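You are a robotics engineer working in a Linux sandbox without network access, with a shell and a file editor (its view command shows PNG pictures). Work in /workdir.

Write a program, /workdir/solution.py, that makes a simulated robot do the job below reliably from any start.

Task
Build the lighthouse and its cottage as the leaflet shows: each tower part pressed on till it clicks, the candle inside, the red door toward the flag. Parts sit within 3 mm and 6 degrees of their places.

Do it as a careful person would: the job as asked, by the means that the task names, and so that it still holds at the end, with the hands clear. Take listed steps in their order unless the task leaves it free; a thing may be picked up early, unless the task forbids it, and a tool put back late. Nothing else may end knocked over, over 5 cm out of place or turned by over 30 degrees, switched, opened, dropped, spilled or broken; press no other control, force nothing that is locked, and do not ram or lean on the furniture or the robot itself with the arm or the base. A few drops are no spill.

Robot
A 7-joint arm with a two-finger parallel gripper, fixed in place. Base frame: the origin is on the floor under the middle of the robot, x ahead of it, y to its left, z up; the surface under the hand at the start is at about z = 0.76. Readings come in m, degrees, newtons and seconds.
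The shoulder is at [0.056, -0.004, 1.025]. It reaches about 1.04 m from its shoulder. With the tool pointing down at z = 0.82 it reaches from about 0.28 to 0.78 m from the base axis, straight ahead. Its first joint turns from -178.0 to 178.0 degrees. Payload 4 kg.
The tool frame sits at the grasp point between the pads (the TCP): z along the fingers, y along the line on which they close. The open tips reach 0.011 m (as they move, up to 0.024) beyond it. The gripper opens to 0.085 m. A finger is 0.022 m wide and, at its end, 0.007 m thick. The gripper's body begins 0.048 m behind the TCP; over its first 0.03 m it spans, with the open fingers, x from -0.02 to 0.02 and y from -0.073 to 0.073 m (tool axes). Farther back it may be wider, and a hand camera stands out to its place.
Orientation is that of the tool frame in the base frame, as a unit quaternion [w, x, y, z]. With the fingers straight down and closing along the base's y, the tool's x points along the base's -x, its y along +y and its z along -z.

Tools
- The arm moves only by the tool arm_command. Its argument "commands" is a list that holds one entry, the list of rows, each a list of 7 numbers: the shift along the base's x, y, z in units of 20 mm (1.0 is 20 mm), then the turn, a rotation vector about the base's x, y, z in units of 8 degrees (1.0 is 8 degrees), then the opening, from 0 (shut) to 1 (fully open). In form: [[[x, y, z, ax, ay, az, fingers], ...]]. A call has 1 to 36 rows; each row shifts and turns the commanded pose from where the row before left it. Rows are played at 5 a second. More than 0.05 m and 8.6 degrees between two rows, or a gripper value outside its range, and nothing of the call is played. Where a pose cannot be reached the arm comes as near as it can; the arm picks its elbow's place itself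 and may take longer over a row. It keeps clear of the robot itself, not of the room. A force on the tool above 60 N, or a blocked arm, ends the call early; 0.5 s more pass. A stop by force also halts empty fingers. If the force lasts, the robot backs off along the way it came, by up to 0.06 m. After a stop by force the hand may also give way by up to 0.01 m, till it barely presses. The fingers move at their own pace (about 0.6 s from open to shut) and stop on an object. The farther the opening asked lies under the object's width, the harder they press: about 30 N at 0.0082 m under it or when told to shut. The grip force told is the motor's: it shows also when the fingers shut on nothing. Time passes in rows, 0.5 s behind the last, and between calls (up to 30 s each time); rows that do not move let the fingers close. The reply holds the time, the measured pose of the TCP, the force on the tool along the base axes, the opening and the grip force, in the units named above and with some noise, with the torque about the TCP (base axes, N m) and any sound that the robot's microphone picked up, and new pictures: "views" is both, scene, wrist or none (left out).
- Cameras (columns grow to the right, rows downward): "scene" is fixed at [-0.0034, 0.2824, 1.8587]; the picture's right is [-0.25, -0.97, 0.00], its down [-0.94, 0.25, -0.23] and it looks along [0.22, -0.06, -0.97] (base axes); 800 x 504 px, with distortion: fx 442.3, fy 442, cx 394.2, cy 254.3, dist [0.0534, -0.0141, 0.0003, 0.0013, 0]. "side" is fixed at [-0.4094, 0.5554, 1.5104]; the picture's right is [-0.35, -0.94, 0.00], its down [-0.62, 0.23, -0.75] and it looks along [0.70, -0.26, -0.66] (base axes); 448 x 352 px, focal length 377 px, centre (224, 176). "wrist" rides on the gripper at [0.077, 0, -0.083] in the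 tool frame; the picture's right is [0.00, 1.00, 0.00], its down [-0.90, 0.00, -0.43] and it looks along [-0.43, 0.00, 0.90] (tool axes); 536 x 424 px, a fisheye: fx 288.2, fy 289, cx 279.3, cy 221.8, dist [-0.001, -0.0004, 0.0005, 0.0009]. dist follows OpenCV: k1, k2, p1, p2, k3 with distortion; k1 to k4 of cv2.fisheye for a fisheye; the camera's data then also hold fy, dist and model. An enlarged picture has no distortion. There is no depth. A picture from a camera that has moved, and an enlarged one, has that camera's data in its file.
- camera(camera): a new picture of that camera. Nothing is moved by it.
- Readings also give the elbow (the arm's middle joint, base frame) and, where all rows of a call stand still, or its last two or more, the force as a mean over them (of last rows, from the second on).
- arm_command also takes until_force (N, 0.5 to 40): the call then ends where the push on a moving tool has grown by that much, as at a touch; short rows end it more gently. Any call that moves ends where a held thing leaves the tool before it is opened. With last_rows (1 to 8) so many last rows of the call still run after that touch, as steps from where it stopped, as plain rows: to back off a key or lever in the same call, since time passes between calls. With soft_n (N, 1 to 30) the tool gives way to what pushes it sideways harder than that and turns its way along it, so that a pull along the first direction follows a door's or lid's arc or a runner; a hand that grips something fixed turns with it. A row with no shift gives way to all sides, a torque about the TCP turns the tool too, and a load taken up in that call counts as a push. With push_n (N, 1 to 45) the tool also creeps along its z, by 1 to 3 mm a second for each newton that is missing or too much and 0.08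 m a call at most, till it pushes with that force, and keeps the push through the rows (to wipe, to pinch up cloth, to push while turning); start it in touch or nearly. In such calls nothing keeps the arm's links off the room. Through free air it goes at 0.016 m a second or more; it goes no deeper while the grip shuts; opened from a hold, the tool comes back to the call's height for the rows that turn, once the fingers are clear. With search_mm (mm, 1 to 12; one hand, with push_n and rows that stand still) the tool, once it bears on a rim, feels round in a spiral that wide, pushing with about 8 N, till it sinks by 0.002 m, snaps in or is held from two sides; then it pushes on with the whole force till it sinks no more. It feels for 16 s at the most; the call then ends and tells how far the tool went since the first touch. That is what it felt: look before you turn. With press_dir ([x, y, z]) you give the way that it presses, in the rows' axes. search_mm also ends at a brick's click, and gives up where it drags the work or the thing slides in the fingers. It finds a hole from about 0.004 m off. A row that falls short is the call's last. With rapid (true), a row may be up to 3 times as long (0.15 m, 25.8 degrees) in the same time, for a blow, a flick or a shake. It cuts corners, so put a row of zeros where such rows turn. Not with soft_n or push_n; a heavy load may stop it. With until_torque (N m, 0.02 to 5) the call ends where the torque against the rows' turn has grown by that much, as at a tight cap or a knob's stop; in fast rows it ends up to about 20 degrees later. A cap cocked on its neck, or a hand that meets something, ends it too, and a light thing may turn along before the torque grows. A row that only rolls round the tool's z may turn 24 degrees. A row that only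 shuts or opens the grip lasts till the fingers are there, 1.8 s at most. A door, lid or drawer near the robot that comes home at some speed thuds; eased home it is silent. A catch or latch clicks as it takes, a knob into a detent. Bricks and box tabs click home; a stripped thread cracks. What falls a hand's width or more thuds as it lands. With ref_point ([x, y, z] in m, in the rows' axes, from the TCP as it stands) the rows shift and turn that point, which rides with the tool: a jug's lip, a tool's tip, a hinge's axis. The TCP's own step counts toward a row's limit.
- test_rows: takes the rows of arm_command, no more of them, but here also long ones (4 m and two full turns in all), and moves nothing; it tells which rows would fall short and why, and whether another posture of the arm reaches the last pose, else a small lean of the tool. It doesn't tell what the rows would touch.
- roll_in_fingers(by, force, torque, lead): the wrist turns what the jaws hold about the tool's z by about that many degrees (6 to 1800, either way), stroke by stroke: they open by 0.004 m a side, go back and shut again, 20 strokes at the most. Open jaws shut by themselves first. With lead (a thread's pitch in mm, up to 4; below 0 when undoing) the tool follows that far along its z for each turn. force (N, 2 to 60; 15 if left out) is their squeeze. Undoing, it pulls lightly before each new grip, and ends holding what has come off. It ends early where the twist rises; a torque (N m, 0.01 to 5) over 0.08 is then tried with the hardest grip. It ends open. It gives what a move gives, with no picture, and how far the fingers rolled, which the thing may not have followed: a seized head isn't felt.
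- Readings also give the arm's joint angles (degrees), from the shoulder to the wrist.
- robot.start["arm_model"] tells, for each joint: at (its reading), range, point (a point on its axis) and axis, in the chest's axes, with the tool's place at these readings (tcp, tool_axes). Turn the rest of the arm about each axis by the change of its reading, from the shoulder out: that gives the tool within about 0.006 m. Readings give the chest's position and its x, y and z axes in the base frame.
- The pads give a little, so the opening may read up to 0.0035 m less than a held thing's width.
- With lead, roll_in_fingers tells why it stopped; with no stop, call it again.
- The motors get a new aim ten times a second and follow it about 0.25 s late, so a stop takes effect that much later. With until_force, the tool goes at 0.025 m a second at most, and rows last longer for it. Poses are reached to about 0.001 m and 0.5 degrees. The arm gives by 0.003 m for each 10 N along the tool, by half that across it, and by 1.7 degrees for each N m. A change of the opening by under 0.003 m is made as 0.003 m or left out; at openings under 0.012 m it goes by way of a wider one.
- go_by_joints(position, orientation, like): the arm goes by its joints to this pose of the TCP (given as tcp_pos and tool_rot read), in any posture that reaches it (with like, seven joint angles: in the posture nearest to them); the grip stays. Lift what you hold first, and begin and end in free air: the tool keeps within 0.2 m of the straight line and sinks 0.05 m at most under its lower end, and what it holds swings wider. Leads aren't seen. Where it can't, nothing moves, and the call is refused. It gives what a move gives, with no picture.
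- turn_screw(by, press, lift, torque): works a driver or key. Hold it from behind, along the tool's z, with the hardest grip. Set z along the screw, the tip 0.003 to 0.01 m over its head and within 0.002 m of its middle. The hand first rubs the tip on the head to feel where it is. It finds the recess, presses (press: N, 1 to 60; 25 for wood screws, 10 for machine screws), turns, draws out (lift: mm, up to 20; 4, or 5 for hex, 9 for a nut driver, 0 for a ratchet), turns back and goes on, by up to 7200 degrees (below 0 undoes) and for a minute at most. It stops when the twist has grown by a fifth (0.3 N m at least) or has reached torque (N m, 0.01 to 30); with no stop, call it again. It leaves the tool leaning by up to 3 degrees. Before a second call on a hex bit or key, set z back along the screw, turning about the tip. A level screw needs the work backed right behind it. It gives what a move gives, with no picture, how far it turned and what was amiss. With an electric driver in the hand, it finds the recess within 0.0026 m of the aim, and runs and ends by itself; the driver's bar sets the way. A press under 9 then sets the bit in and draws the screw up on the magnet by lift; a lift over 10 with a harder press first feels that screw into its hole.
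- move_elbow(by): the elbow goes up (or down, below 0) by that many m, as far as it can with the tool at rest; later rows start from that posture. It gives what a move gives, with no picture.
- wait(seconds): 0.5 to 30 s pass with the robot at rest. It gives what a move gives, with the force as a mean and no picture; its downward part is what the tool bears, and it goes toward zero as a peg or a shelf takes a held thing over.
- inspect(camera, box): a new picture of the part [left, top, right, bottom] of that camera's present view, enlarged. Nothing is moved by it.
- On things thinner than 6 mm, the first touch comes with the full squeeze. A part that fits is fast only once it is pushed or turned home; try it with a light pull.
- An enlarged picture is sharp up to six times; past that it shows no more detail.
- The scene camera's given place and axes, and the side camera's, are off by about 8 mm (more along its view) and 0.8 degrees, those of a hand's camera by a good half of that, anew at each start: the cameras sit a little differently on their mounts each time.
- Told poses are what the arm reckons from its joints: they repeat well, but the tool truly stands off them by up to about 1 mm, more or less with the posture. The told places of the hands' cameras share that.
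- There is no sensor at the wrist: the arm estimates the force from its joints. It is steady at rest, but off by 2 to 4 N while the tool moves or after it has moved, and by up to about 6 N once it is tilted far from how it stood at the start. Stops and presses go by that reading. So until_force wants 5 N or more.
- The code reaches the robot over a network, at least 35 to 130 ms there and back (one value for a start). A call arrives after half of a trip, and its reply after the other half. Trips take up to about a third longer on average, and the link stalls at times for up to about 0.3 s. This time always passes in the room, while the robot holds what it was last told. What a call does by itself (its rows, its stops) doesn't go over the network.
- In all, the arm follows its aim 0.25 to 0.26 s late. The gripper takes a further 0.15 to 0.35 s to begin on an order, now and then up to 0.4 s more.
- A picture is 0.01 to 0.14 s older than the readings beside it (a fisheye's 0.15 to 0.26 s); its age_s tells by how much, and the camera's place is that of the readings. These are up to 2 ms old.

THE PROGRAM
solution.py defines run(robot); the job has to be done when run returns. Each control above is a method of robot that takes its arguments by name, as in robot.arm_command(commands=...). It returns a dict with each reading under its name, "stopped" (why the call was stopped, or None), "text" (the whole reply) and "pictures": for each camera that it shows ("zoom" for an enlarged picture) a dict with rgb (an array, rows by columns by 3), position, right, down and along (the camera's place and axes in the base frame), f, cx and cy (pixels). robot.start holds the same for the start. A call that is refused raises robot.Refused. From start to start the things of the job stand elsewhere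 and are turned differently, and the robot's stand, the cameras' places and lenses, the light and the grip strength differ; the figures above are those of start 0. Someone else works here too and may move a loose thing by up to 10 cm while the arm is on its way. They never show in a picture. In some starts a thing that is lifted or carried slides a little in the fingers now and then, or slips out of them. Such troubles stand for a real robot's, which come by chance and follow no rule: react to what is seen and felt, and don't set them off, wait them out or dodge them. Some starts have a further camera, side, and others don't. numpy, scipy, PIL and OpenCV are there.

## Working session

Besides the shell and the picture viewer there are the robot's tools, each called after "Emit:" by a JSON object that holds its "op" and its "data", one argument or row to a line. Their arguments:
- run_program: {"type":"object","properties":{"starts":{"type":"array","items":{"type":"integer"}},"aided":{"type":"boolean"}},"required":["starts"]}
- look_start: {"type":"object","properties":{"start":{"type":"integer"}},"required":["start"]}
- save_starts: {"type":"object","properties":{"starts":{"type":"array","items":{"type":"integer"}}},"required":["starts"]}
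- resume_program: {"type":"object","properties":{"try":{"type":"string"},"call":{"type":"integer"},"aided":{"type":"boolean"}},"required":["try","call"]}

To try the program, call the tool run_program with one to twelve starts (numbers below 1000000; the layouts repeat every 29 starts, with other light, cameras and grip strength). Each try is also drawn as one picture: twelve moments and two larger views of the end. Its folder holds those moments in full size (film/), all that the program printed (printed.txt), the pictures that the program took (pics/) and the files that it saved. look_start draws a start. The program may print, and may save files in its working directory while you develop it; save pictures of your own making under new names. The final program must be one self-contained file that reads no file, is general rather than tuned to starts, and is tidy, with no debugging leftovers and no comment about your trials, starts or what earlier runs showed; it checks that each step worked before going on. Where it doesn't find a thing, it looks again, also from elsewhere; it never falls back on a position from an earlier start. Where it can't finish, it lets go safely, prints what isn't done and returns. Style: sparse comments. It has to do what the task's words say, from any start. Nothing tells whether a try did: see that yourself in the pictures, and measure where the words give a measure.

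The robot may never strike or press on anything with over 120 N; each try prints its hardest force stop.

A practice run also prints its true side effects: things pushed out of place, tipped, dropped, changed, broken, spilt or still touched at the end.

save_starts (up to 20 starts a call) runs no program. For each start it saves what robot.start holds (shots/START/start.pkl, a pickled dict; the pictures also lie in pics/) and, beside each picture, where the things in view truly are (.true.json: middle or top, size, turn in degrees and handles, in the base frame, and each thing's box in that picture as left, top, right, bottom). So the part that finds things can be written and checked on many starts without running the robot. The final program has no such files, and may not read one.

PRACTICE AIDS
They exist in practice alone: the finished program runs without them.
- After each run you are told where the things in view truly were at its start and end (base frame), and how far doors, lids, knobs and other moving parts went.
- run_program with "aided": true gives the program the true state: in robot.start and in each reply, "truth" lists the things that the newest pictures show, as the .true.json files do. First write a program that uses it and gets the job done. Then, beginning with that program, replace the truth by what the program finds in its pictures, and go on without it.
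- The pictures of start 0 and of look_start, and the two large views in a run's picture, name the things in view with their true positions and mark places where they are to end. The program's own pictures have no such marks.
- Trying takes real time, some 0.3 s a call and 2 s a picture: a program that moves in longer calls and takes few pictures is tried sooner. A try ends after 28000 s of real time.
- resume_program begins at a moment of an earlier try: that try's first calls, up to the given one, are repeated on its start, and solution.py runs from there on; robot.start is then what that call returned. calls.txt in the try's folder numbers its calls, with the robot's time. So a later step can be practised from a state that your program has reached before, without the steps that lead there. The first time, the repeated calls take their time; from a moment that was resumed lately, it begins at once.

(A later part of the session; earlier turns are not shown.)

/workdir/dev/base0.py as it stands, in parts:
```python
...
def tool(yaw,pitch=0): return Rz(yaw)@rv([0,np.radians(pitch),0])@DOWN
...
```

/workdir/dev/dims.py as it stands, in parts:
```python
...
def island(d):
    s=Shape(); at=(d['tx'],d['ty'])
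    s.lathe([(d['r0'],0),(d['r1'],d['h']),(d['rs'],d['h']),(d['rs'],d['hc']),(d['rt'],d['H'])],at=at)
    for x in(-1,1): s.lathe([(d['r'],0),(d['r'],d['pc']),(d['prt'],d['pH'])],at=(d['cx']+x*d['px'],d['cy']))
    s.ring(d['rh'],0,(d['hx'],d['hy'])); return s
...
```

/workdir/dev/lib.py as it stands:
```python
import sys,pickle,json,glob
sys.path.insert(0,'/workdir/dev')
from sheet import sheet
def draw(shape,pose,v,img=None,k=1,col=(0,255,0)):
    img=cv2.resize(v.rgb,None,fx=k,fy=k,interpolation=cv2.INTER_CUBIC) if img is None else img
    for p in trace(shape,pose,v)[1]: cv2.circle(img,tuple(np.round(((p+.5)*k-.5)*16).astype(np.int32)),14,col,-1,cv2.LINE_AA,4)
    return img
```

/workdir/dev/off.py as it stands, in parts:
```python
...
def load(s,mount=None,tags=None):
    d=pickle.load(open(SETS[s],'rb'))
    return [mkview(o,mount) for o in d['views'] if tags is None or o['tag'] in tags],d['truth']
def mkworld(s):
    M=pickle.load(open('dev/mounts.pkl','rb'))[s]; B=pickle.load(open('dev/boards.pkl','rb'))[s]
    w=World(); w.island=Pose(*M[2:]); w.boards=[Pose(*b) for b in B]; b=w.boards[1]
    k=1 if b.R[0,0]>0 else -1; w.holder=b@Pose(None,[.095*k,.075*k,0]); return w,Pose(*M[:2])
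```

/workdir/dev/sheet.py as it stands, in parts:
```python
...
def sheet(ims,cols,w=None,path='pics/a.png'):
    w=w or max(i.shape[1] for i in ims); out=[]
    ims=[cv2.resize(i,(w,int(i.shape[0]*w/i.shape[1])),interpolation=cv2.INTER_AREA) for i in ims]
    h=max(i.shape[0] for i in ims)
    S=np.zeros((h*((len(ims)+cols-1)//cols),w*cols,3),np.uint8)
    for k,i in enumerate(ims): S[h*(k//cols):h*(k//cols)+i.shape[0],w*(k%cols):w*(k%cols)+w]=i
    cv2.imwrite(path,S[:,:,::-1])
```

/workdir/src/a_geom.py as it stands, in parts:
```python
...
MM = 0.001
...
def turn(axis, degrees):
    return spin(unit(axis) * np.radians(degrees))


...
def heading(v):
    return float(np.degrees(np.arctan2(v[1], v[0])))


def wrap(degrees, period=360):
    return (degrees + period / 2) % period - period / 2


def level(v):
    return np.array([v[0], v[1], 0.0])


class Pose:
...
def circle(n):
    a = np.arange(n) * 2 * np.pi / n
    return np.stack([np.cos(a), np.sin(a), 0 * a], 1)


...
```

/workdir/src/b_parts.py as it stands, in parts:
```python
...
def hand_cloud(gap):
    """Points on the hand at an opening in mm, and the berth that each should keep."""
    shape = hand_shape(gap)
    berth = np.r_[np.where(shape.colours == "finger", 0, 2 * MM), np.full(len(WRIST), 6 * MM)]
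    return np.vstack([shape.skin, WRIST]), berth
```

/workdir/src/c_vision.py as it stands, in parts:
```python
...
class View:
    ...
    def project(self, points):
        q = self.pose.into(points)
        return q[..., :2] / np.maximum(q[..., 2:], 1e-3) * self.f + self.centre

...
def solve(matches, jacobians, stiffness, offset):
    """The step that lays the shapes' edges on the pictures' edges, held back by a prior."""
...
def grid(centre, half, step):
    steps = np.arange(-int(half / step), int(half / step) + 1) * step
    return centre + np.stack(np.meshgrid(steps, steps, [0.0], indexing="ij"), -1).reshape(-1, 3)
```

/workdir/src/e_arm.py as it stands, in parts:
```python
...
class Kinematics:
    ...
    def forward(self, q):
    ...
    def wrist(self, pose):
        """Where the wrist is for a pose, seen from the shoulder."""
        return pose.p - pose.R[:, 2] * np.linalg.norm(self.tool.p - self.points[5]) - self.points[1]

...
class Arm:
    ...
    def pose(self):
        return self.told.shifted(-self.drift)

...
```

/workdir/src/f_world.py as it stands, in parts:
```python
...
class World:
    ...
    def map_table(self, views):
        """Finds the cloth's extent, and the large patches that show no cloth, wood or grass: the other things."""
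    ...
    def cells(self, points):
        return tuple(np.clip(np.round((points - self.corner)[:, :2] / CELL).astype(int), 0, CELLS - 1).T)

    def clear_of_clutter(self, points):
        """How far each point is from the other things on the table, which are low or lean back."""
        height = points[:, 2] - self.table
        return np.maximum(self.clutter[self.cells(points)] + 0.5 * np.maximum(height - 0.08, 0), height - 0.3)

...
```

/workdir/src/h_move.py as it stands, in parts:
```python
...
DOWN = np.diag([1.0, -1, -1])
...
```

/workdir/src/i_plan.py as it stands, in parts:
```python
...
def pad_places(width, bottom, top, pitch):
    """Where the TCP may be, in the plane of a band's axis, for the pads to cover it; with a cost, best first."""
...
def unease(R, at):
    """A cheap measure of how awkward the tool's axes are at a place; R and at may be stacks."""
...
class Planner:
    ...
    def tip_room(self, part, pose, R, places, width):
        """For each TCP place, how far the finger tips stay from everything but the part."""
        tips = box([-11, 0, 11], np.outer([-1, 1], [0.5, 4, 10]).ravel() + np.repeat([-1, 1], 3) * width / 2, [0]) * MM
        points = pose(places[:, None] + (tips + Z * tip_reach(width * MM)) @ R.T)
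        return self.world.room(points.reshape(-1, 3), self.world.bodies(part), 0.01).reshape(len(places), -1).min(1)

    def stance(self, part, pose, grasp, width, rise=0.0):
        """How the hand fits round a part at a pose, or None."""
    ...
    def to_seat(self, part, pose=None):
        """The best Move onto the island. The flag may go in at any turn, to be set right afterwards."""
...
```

```bash
cd /workdir && cat > dev/p2.py <<'E'
exec(open('/workdir/dev/off.py').read())
ims=[]
for s in map(int,sys.argv[1:]):
  w,m=mkworld(s); V,T=load(s,m); w.map_table([v for v in V if v.tag in('wide','tower board','cottage board')])
  for p,q in zip(w.parts,pickle.load(open(f'dev/stock{s}.pkl','rb'))): p.pose=Pose(*q)
  pl=Planner(w,Kinematics(pickle.load(open(f'shots/{s}/start.pkl','rb'))))
  p=w.parts[1]; pose=p.pose
  for v in V:
    if v.tag=='yellow flag pole': ims.append(draw(p.shape,pose,v))
  print(s,'boards',[b.p*1e3 for b in w.boards], w.island.p*1e3,'r',np.linalg.norm(pose.p[:2]),'dir',wrap(heading(pose.R[:,2])-heading(pose.p)))
  print('axis heights',pose(np.outer([0,17,32,47,60,95],Z)*MM)[:,2]*1e3, 'lowest',pose(p.shape.skin)[:,2].min()*1e3)
  for band in p.bands:
   for pitch in (45,60,75,90,105):
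    places,costs=pad_places(*band[:3],pitch)
    best=None
    for d in band[3]:
        R=turn(Z,d)@DOWN@turn(Y,pitch)
        u=unease(pose.R@R,pose.p)
        if u<4:
            pp=places@turn(Z,d).T
            room=pl.tip_room(p,pose,R,pp,band[0])
            ok=room>.8e-3
            if ok.any():
                i=np.flatnonzero(ok)[0]; st=pl.stance(p,pose,Pose(R,pp[i]),band[0])
                print('  ',band[0],pitch,d,'unease %.2f'%u,'room %.1f'%(room.max()*1e3),ok.sum(),'cost %.2f'%costs[i],st and round(st.cost,2), pl.model.solve(pose@Pose(R,pp[i])) is not None)
sheet(ims,4,400)
E
OMP_NUM_THREADS=1 python3 dev/p2.py 3 9 16 14
```

```text
3 boards [array([285.04, 593.72, 768.83]), array([726.89, 139.28, 768.94])] [486.08 365.46 790.12] r 0.8623712027586994 dir -100.92621032192463
axis heights [766.23 766.28 766.32 766.36 766.4  766.5 ] lowest 759.8404682764033
   13 75 75 unease 0.51 room 1.1 2 cost 1.63 None False
   13 90 75 unease 0.42 room 3.5 17 cost 0.42 None False
   13 90 90 unease 0.43 room 3.3 17 cost 0.42 None False
   13 105 75 unease 0.51 room 1.4 1 cost 2.31 None False
   13 105 90 unease 0.54 room 1.2 1 cost 2.31 None False
   6.4 75 75 unease 0.51 room 1.2 3 cost 1.43 None False
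   6.4 75 90 unease 0.50 room 1.0 2 cost 1.43 None False
   6.4 90 75 unease 0.42 room 2.8 12 cost 0.54 None False
   6.4 90 90 unease 0.43 room 2.6 12 cost 0.54 None False
   6.4 105 75 unease 0.51 room 1.1 3 cost 1.43 None False
   6.4 105 90 unease 0.54 room 1.0 2 cost 1.43 None False
   9.6 75 75 unease 0.51 room 1.0 2 cost 1.56 None False
   9.6 90 75 unease 0.42 room 2.7 10 cost 0.76 None False
   9.6 90 90 unease 0.43 room 2.5 10 cost 0.76 None False
   9.6 105 75 unease 0.51 room 0.9 2 cost 1.56 None False
9 boards [array([281.79, 585.26, 768.8 ]), array([727.92, 139.91, 768.67])] [504.9  350.17 789.95] r 0.857524750251568 dir 24.68057766471898
axis heights [766.74 766.71 766.68 766.65 766.62 766.55] lowest 760.2068017773288
   6.4 75 270 unease 0.30 room 1.3 4 cost 1.43 None False
   6.4 75 285 unease 0.34 room 1.3 4 cost 1.43 None False
   6.4 90 270 unease 0.18 room 2.9 12 cost 0.54 None False
   6.4 90 285 unease 0.17 room 2.9 12 cost 0.54 None False
   6.4 105 270 unease 0.27 room 1.3 4 cost 1.43 None False
   6.4 105 285 unease 0.25 room 1.4 4 cost 1.43 None False
   9.6 75 270 unease 0.30 room 0.9 1 cost 1.56 None False
   9.6 75 285 unease 0.34 room 0.9 2 cost 1.56 None False
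   9.6 90 270 unease 0.18 room 2.6 10 cost 0.76 None False
   9.6 90 285 unease 0.17 room 2.7 10 cost 0.76 None False
   9.6 105 270 unease 0.27 room 0.9 1 cost 1.56 None False
   9.6 105 285 unease 0.25 room 1.0 2 cost 1.56 None False
16 boards [array([184.54, 700.68, 769.69]), array([619.57, 246.54, 769.22])] [366.5  468.45 790.48] r 0.7824290072943173 dir 30.538270646679223
axis heights [767.65 767.63 767.61 767.59 767.57 767.52] lowest 761.1599408613107
   9.6 45 270 unease 1.33 room 0.9 1 cost 2.62 None False
   9.6 45 285 unease 1.38 room 1.5 1 cost 2.62 None False
   9.6 60 270 unease 0.71 room 1.1 1 cost 2.31 None False
   9.6 60 285 unease 0.74 room 1.6 1 cost 2.31 None False
   9.6 75 270 unease 0.33 room 1.6 2 cost 1.56 None False
   9.6 75 285 unease 0.31 room 2.2 5 cost 1.06 None False
   9.6 90 270 unease 0.22 room 3.3 15 cost 0.61 None False
   9.6 90 285 unease 0.15 room 3.9 15 cost 0.61 None False
   9.6 105 270 unease 0.31 room 1.6 2 cost 1.56 19.95 True
   9.6 105 285 unease 0.23 room 2.2 5 cost 1.06 None False
14 boards [array([139.63, 656.74, 768.51]), array([591.3 , 195.2 , 768.76])] [321.82 411.71 790.2 ] r 0.7769560335516473 dir 172.29320217433502
axis heights [776.08 776.03 775.99 775.95 775.91 775.81] lowest 769.5030276076145
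   13 45 285 unease 3.76 room 1.4 4 cost 1.74 None True
   13 60 270 unease 3.04 room 1.0 2 cost 2.26 None True
   13 60 285 unease 3.25 room 1.4 2 cost 2.12 1.92 True
   13 75 270 unease 2.82 room 2.2 6 cost 1.26 None True
   13 75 285 unease 2.93 room 2.1 5 cost 1.26 2.48 True
   13 90 270 unease 2.78 room 3.1 10 cost 0.42 None True
   13 90 285 unease 2.78 room 3.1 9 cost 0.71 None True
   13 105 270 unease 2.98 room 1.4 3 cost 1.26 None False
   13 105 285 unease 2.89 room 3.2 12 cost 0.63 None False
   13 105 300 unease 3.79 room 1.2 1 cost 2.30 None False
   6.4 45 270 unease 3.43 room 1.1 1 cost 2.62 None True
   6.4 45 285 unease 3.76 room 1.1 1 cost 2.62 1.92 True
   6.4 60 270 unease 3.04 room 1.3 2 cost 2.26 None True
   6.4 60 285 unease 3.25 room 1.2 2 cost 2.26 2.2 True
   6.4 75 270 unease 2.82 room 1.8 4 cost 1.43 None True
   6.4 75 285 unease 2.93 room 1.8 4 cost 1.43 None True
   6.4 90 270 unease 2.78 room 3.4 19 cost 0.44 None True
   6.4 90 285 unease 2.78 room 3.4 19 cost 0.44 None True
   6.4 105 270 unease 2.98 room 1.9 5 cost 1.43 None False
   6.4 105 285 unease 2.89 room 1.9 5 cost 1.43 None False
   9.6 60 270 unease 3.04 room 0.9 1 cost 2.31 1.01 True
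   9.6 60 285 unease 3.25 room 0.9 1 cost 2.31 1.12 True
   9.6 75 270 unease 2.82 room 1.4 2 cost 1.56 1.5 True
   9.6 75 285 unease 2.93 room 1.4 2 cost 1.56 1.15 True
   9.6 90 270 unease 2.78 room 3.1 10 cost 0.76 None True
   9.6 90 285 unease 2.78 room 3.1 10 cost 0.76 None True
   9.6 105 270 unease 2.98 room 1.4 2 cost 1.56 1.25 True
   9.6 105 285 unease 2.89 room 1.4 2 cost 1.56 3.23 True
   7.6 45 270 unease 3.43 room 7.3 26 cost 0.64 None True
   7.6 45 285 unease 3.76 room 6.8 27 cost 0.66 None True
   7.6 60 255 unease 3.80 room 5.1 12 cost 1.06 None True
   7.6 60 270 unease 3.04 room 5.7 16 cost 1.06 1.69 True
   7.6 60 285 unease 3.25 room 4.8 19 cost 1.07 1.25 True
   7.6 75 255 unease 3.70 room 4.0 9 cost 1.01 None True
   7.6 75 270 unease 2.82 room 3.7 15 cost 1.06 None True
   7.6 75 285 unease 2.93 room 4.4 20 cost 0.56 0.87 True
   7.6 90 255 unease 3.77 room 2.8 7 cost 1.87 1.44 True
   7.6 90 270 unease 2.78 room 3.5 26 cost 0.42 1.02 True
   7.6 90 285 unease 2.78 room 5.9 26 cost 0.42 1.66 True
   7.6 90 300 unease 3.77 room 6.0 21 cost 0.51 None False
   7.6 105 270 unease 2.98 room 5.5 26 cost 0.45 None False
   7.6 105 285 unease 2.89 room 7.1 39 cost 0.42 None False
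   7.6 105 300 unease 3.79 room 5.6 29 cost 0.42 None False
```

View /workdir/pics/a.png

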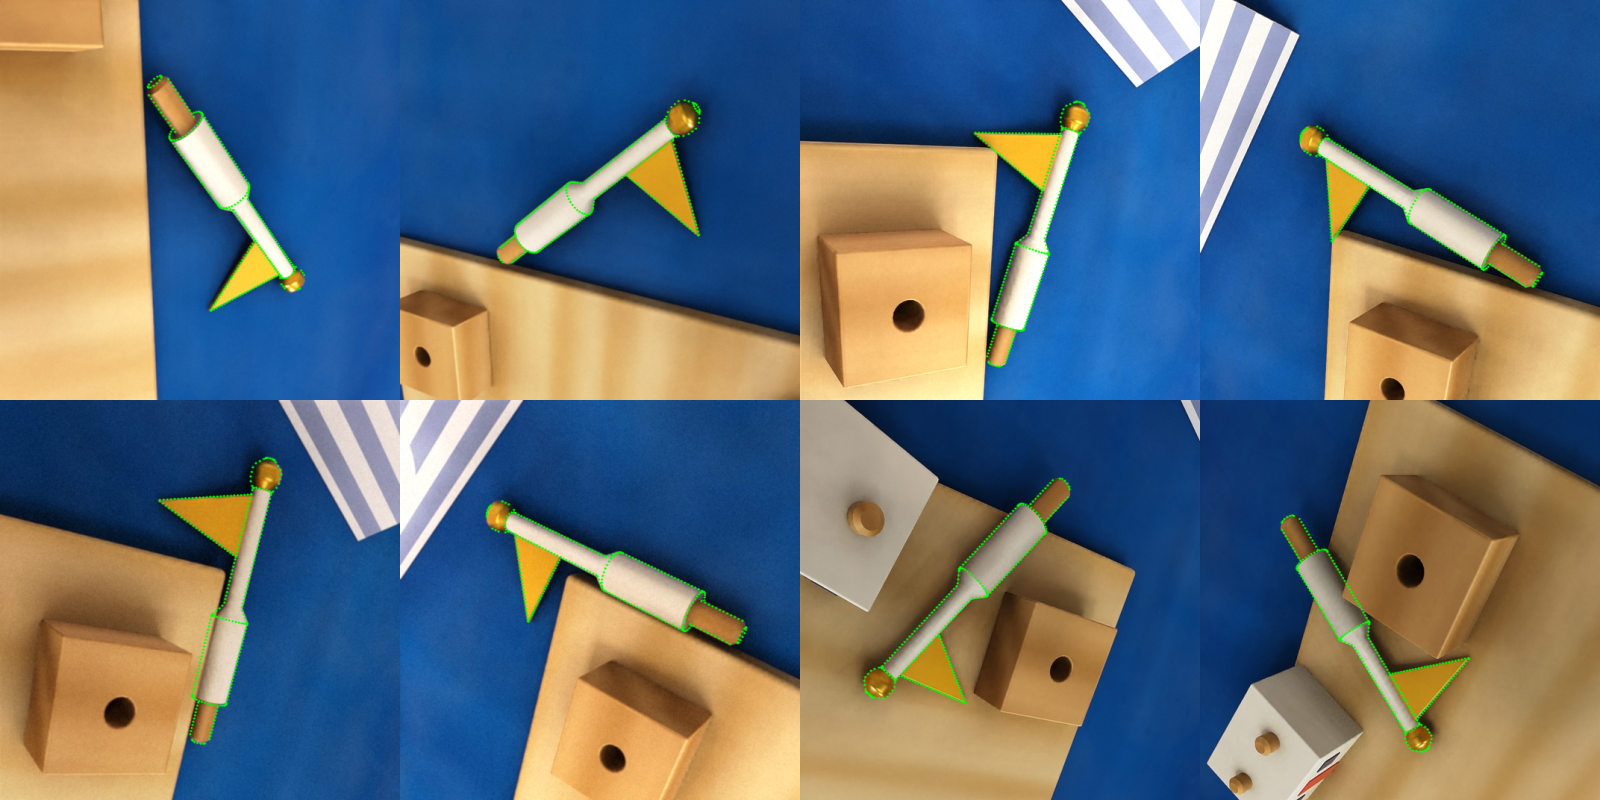

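```bash
cd /workdir && ls -t dev | head -30; grep -l sight_island dev/*.py; grep -l spot_boards dev/*.py; for f in $(grep -l "calibrate(" dev/*.py) $(grep -l spot_boards dev/*.py); do echo "--- $f"; cat $f; done; python3 - <<'E'
exec(open('/workdir/dev/off.py').read())
k=Kinematics(pickle.load(open('shots/0/start.pkl','rb')))
print(k.points, np.degrees(k.limits))
print(np.linalg.norm(k.points[3]-k.points[1]),np.linalg.norm(k.points[5]-k.points[3]),np.linalg.norm(k.tool.p-k.points[5])*1e3)
for q3 in (0,10,20,30,35,40,50):
    t=k.forward(np.radians([0,60,0,q3,0,90,0]))[0]; print(q3,np.linalg.norm(k.wrist(t)))
E
```

```text
p2.py
stock16.pkl
stock11.pkl
stock10.pkl
stock13.pkl
stock6.pkl
stock9.pkl
stock19.pkl
stock14.pkl
stock0.pkl
stock3.pkl
p1.py
c8.py
c2.py
c7.py
off.py
boards.pkl
c6.py
c5.py
c4.py
mounts.pkl
seen.pkl
ba2.py
c3.py
c1.py
e4.py
s1.py
g5.py
g4.py
g3.py
dev/ba2.py
dev/c2.py
dev/c3.py
dev/c6.py
--- dev/ba2.py
exec(open('/workdir/dev/off.py').read())
names='tx ty cx cy peg fx fy R h rs hs rt ht pr ph pt pht hr'.split()
d0=np.array([-49.6,12.7,48.5,6.7,15,18.2,-50,34,4,24.8,9.5,23.3,11,3.8,5.5,2.3,7,4.2]); sig=np.array([.3,.3,1,1,1,1,1]+[.5]*11)
def build(d):
    tx,ty,cx,cy,peg,fx,fy,R,h,rs,hs,rt,ht,pr,ph,pt,pht,hr=d
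    s=Shape().lathe([(R,0),(R,h),(rs,h),(rs,hs),(rt,ht)],at=(tx,ty))
    for k in(-1,1): s.lathe([(pr,0),(pr,ph),(pt,pht)],at=(cx+k*peg,cy))
    return s.ring(hr,0,(fx,fy))
S=[]
for s in sorted(SETS):
    V,T=load(s,tags=('cal',)); I=T['rocky island']; pose=Pose(turn(Z,I['yaw']),[*I['centre'][:2],.79])
    for v in V:
        p,sc=sight_island(ISLAND,v,pose(ISLAND.middle*[1,1,0]),.018,[I['yaw']]); v.seen=v.pose.inv()@p
        for k in('tints','strokes'): v.__dict__.pop(k,None)
    S.append((s,V,pose))
d=d0.copy(); nd=len(d)
for it in range(6):
    sh=build(d); shs=[build(d+1e-4*np.eye(nd)[i]) for i in range(nd)]
    # per view: reduced quadratic in (dims, view pose)
    H=np.diag(1/sig**2); b=-(d-d0)/sig**2; blocks=[]
    for s,V,pose in S:
        for v in V:
            v.pose=v.told; P=fit(sh,v.pose@v.seen,[v],(.3,.2,.15)); v.seen=v.pose.inv()@P
            eye=P.into(v.pose.p); pts,_=sh.edges(eye); ok=~sh.hides(pts,eye); ok[ok]=~v.covered(P(pts[ok]))
            m=Match(sh,P,v,.15e-3); aim,tr=m.pair()
            Jd=np.stack([((x.edges(eye)[0]-pts)[ok]@P.R.T*m.pull).sum(1)/1e-4 if len(x.edges(eye)[0])==len(pts) else 0*aim for x in shs],1)
            Jp=m.jacobian(P(ISLAND.middle)); W=tr*.3
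            Hpp=(Jp.T*W)@Jp; Hpd=(Jp.T*W)@Jd
            H+=(Jd.T*W)@Jd-Hpd.T@np.linalg.solve(Hpp,Hpd); b+=(Jd.T*W)@aim-Hpd.T@np.linalg.solve(Hpp,(Jp.T*W)@aim)
    d=d+np.linalg.solve(H,b)
print(dict(zip(names,d.round(2).tolist())))
for k in (.99,.9925,.995,.9975,1,1.0025):
    R=[];E=[]
    for s,V,pose in S:
        m,isl=calibrate([(v,Pose(v.seen.R,v.seen.p*k)) for v in V],.76); R.append(calibrate.res[7:].reshape(-1,6)*[.5,.5,.5,.5,.5,.15]); E.append((isl.p-pose.p)*1e3)
    print(k,np.sqrt((np.vstack(R)**2).mean(0)),np.sqrt((np.array(E)**2).mean(0)))
print(np.array(E))
pickle.dump([(s,[(v.told.R,v.told.p,v.tool.R,v.tool.p,v.seen.R,v.seen.p) for v in V],(pose.R,pose.p)) for s,V,pose in S],open('dev/seen.pkl','wb'))
--- dev/c2.py
exec(open('/workdir/dev/off.py').read())
M={}
for s in sorted(SETS):
    V,T=load(s,tags=('scene','wide','cal')); I=T['rocky island']; t0=time.time()
    g=[spot_grass(v,.79) for v in V[:3]]
    print(s,'grass',[None if p is None else ((p-I['centre'])*1e3)[:2].round() for p in g])
    S=[]; pose=None
    for v in V[2:]:
        if pose is None: pose,sc=sight_island(ISLAND,v,g[2],.045,range(0,360,5))
        else: pose,sc=sight_island(ISLAND,v,pose.p,.018,[heading(pose.R[:,0])])
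        S.append((v,v.pose.inv()@pose)); print('   ',(pose.p-[*I['centre'][:2],.79])*1e3,round(wrap(heading(pose.R[:,0])-I['yaw']),1),round(angle(pose.R[:,2],Z),2),round(sc,2))
    m,isl=calibrate(S,.76); M[s]=(m.R,m.p,isl.R,isl.p)
    print('  mount',np.degrees(rotvec(m.R)),(m(CAMERA.p)-CAMERA.p)*1e3,'island',(isl.p-[*I['centre'][:2],.79])*1e3,round(wrap(heading(isl.R[:,0])-I['yaw']),1),'res',round(time.time()-t0,1))
pickle.dump(M,open('dev/mounts.pkl','wb'))
--- dev/c3.py
exec(open('/workdir/dev/off.py').read())
A={}
for s in sorted(SETS):
    V,T=load(s,tags=('cal',)); I=T['rocky island']; S=[]
    pose=Pose(turn(Z,I['yaw']),[*I['centre'][:2],.79])
    for v in V:
        p,sc=sight_island(ISLAND,v,pose(ISLAND.middle*[1,1,0]),.018,[I['yaw']]); S.append((v,v.pose.inv()@p))
    m,isl=calibrate(S,.76); r=calibrate.res[7:].reshape(-1,6)
    print(s,'dist',[round(np.linalg.norm(c.p),2) for _,c in S],'z',r[:,2]*.5,'tiltx',r[:,3]*.5,'yaw',r[:,5]*.15)
    if s in(10,3):
        ims=[draw(ISLAND,v.pose@c,v,k=2) for v,c in S]; A[s]=ims
sheet([A[10][1],A[3][3]],2,800)
--- dev/c6.py
exec(open('/workdir/dev/off.py').read())
M=pickle.load(open('dev/mounts.pkl','rb')); B={}
for s in sorted(SETS):
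    m=Pose(*M[s][:2]); V,T=load(s,m,('scene','wide','tower board','cottage board')); isl=Pose(*M[s][2:]); t0=time.time()
    bs=spot_boards(V[:2],isl.p,.76); t1=time.time(); B[s]=[]
    for sc,b in sorted(bs,key=lambda b:b[1].p[0]):
        n='tower board' if b.p[1]>.42 else 'cottage board'; vs=[v for v in V if v.tag==n]
        sc2,q=sight_flat(BOARD_ON_CLOTH,vs,level(b.p)+Z*.76,.05,heading(b.R[:,0])+np.add.outer([0,90],[-8,-4,0,4,8]).ravel(),.005); B[s].append((q.R,q.p))
        hs,h=sight_flat(HOLDER,vs,q.p,.125,[heading(q.R[:,0])],.003)
        t=T.get(n); print(s,n[:5],round(sc,2),round(sc2,2),t and (((q.p-t['centre'])*1e3).round(1),round(wrap(heading(q.R[:,0])-t['yaw'],180),1)),round(hs,2),q.into(h.p)*1e3,round(time.time()-t1,1))
pickle.dump(B,open('dev/boards.pkl','wb'))
[[ 0.06 -0.    0.9 ]
 [ 0.06 -0.    1.02]
 [ 0.13 -0.09  1.2 ]
 [ 0.21 -0.17  1.38]
 [ 0.37 -0.05  1.41]
 [ 0.46  0.02  1.42]
 [ 0.46  0.02  1.25]] [[-175.  175.]
 [-126.  126.]
 [-175.  175.]
 [   2.  145.]
 [-175.  175.]
 [-117.  117.]
 [-175.  175.]]
0.42088039632143476 0.31443074841641805 309.70009371484525
0 0.738258662232926
10 0.7356674508492388
20 0.7276039165981939
30 0.7141337037652515
35 0.7054037671064068
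40 0.6953669124284755
50 0.6714579452708829
```

```bash
cd /workdir && cat > dev/p3.py <<'E'
exec(open('/workdir/dev/off.py').read())
s=10
w,m=mkworld(s); V,T=load(s,m); w.map_table([v for v in V if v.tag in('wide','tower board','cottage board')])
for p,q in zip(w.parts,pickle.load(open(f'dev/stock{s}.pkl','rb'))): p.pose=Pose(*q)
pl=Planner(w,Kinematics(pickle.load(open(f'shots/{s}/start.pkl','rb'))))
p=w.parts[0]; seat=w.island@p.seat; print(seat.p*1e3,heading(seat.p),heading(seat.R[:,0]))
for band in p.bands:
  for d in band[3]:
    for pitch in (-15,0,15):
        places,costs=pad_places(*band[:3],pitch); R=turn(Z,d)@DOWN@turn(Y,pitch); g=Pose(R,places[0]@turn(Z,d).T)
        st=pl.stance(p,seat,g,band[0],.035); t=seat@g
        print(band[0],d,pitch,'unease %.2f'%unease(t.R,t.p),st and round(st.cost,2),pl.model.solve(t), 'clutter',w.clear_of_clutter(t(hand_cloud(58)[0])).min())
v=[v for v in V if v.tag=='wide'][0]
places=grid(level(w.island.p)+Z*.76,.4,.01); c=w.clutter[w.cells(places)]
img=v.rgb.copy()
for uv in v.project(places[c<=0]): cv2.circle(img,tuple(int(a) for a in uv),2,(255,0,255),-1)
sheet([img,V[0].rgb],2,800)
E
OMP_NUM_THREADS=1 python3 dev/p3.py
```

```text
[563.79 409.64 790.26] 36.00154982941653 -43.710973226634934
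40 0 -15 unease 0.22 0.0 [ 27.22  62.28 -13.25  48.03  -2.98  73.65 -76.53] clutter 0.07166511110433862
40 0 0 unease 0.13 0.0 [ 36.02  58.5   -7.73  53.45   7.14  68.44 -86.42] clutter 0.07381036041482733
40 0 15 unease 0.22 0.0 [ 46.44  58.17   0.07  55.72  16.31  67.09 -96.65] clutter 0.07166511110433862
40 180 -15 unease 0.37 0.0 [51.18 58.06 11.79 56.43  5.44 65.69 89.13] clutter 0.07166511110433862
40 180 0 unease 0.28 0.0 [41.07 57.89  5.44 54.14 -5.03 68.03 99.98] clutter 0.07381036041482733
40 180 15 unease 0.38 0.0 [ 31.12  61.34  -1.77  48.7  -13.58  74.06 108.52] clutter 0.07166511110433862
56 90 -15 unease 0.17 None None clutter 0.04014737933854027
56 90 0 unease 0.02 0.0 [38.57 58.23 -1.12 53.99  1.11 67.68  6.71] clutter 0.08065529642167066
56 90 15 unease 0.11 0.0 [36.31 48.47 -3.01 78.24  0.37 38.43  7.97] clutter 0.11711172372037912
56 270 -15 unease 2.61 0.94 [  42.43   48.39    8.46   78.5   -13.71   39.32 -161.75] clutter 0.11996898055076599
56 270 0 unease 2.52 1.07 [  43.35   58.39   11.34   54.01  -10.44   68.5  -167.  ] clutter 0.1066553010112283
56 270 15 unease 2.68 None None clutter 0.08152519136957728
```

View /workdir/pics/a.png

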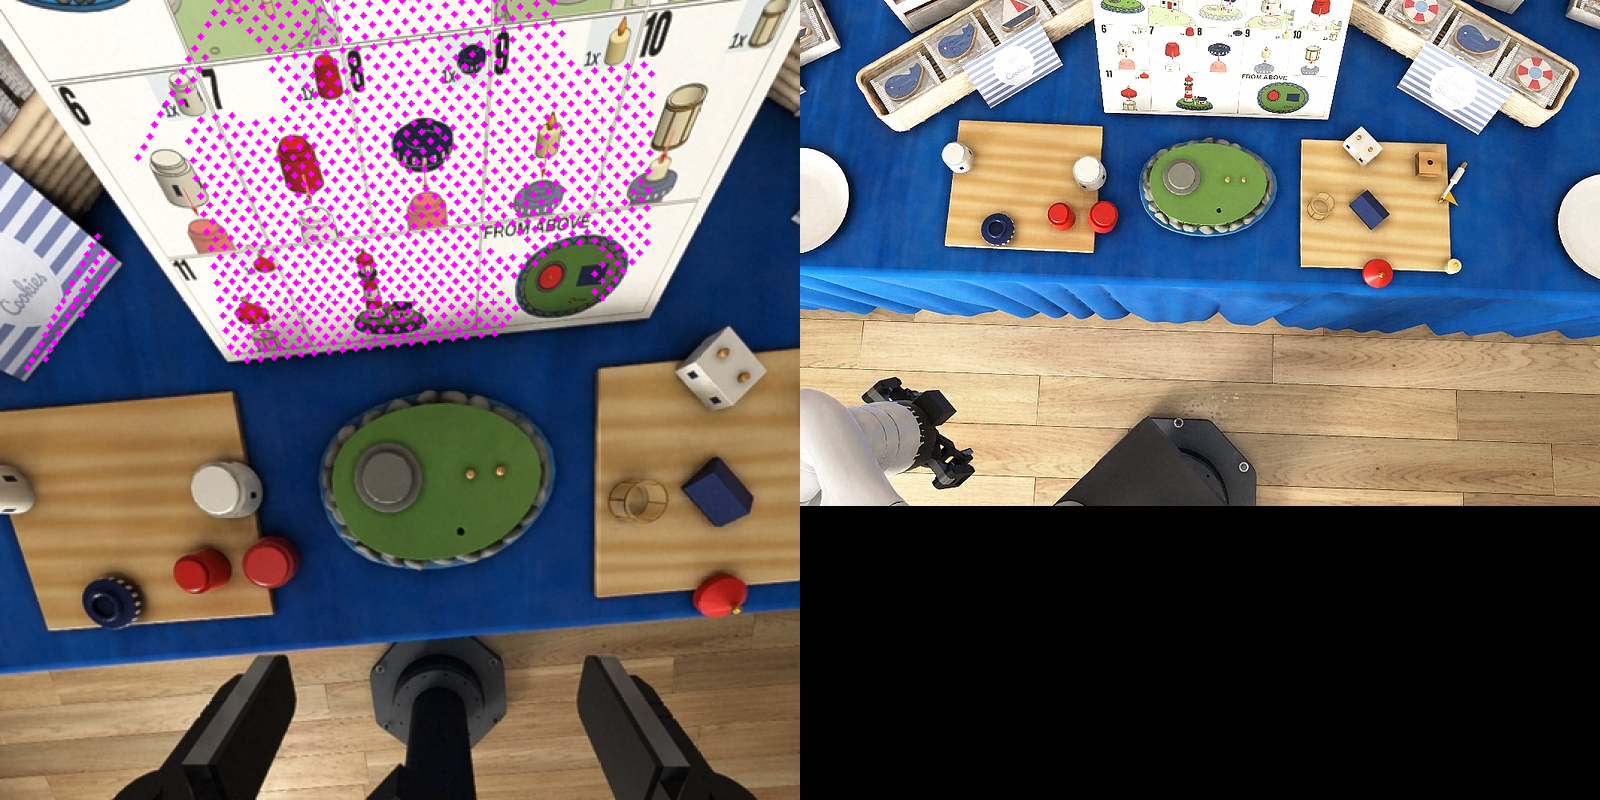

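```bash
cd /workdir && cat >> dev/p3.py <<'E'
print(p.pose.R,p.pose.p*1e3)
st0=pl.stance
def spy(*a):
    r=st0(*a); print('stance',a[1].p*1e3,a[2].p*1e3,a[3],r and r.cost); return r
pl.stance=spy
print(pl.to_seat(p))
E
OMP_NUM_THREADS=1 python3 dev/p3.py | tail -22
```

```text
56 90 15 unease 0.11 0.0 [36.31 48.47 -3.01 78.24  0.37 38.43  7.97] clutter 0.11711172372037912
56 270 -15 unease 2.61 0.94 [  42.43   48.39    8.46   78.5   -13.71   39.32 -161.75] clutter 0.11996898055076599
56 270 0 unease 2.52 1.07 [  43.35   58.39   11.34   54.01  -10.44   68.5  -167.  ] clutter 0.1066553010112283
56 270 15 unease 2.68 None None clutter 0.08152519136957728
[[ 0.04 -1.    0.01]
 [ 1.    0.04 -0.  ]
 [ 0.    0.01  1.  ]] [779.02 299.22 769.64]
stance [779.02 299.22 769.64] [ 0.    0.   30.84] 40 None
stance [779.02 299.22 769.64] [-4.1  0.  30.3] 40 None
stance [779.02 299.22 769.64] [ 4.1  0.  30.3] 40 None
stance [779.02 299.22 769.64] [ 0.    0.   30.84] 40 None
stance [779.02 299.22 769.64] [-4.1  0.  30.3] 40 None
stance [779.02 299.22 769.64] [ 4.1 -0.  30.3] 40 None
stance [779.02 299.22 769.64] [ 0.    0.   28.12] 56 None
stance [779.02 299.22 769.64] [ 0.    3.39 27.67] 56 0.581767818298009
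stance [563.79 409.64 790.26] [ 0.    3.39 27.67] 56 None
stance [779.02 299.22 769.64] [-0.   -3.39 27.67] 56 None
stance [779.02 299.22 769.64] [ 0.    0.   28.12] 56 None
stance [779.02 299.22 769.64] [ 0.    3.39 27.67] 56 0.06396686594623802
stance [563.79 409.64 790.26] [ 0.    3.39 27.67] 56 None
stance [779.02 299.22 769.64] [-0.   -3.39 27.67] 56 None
None
```

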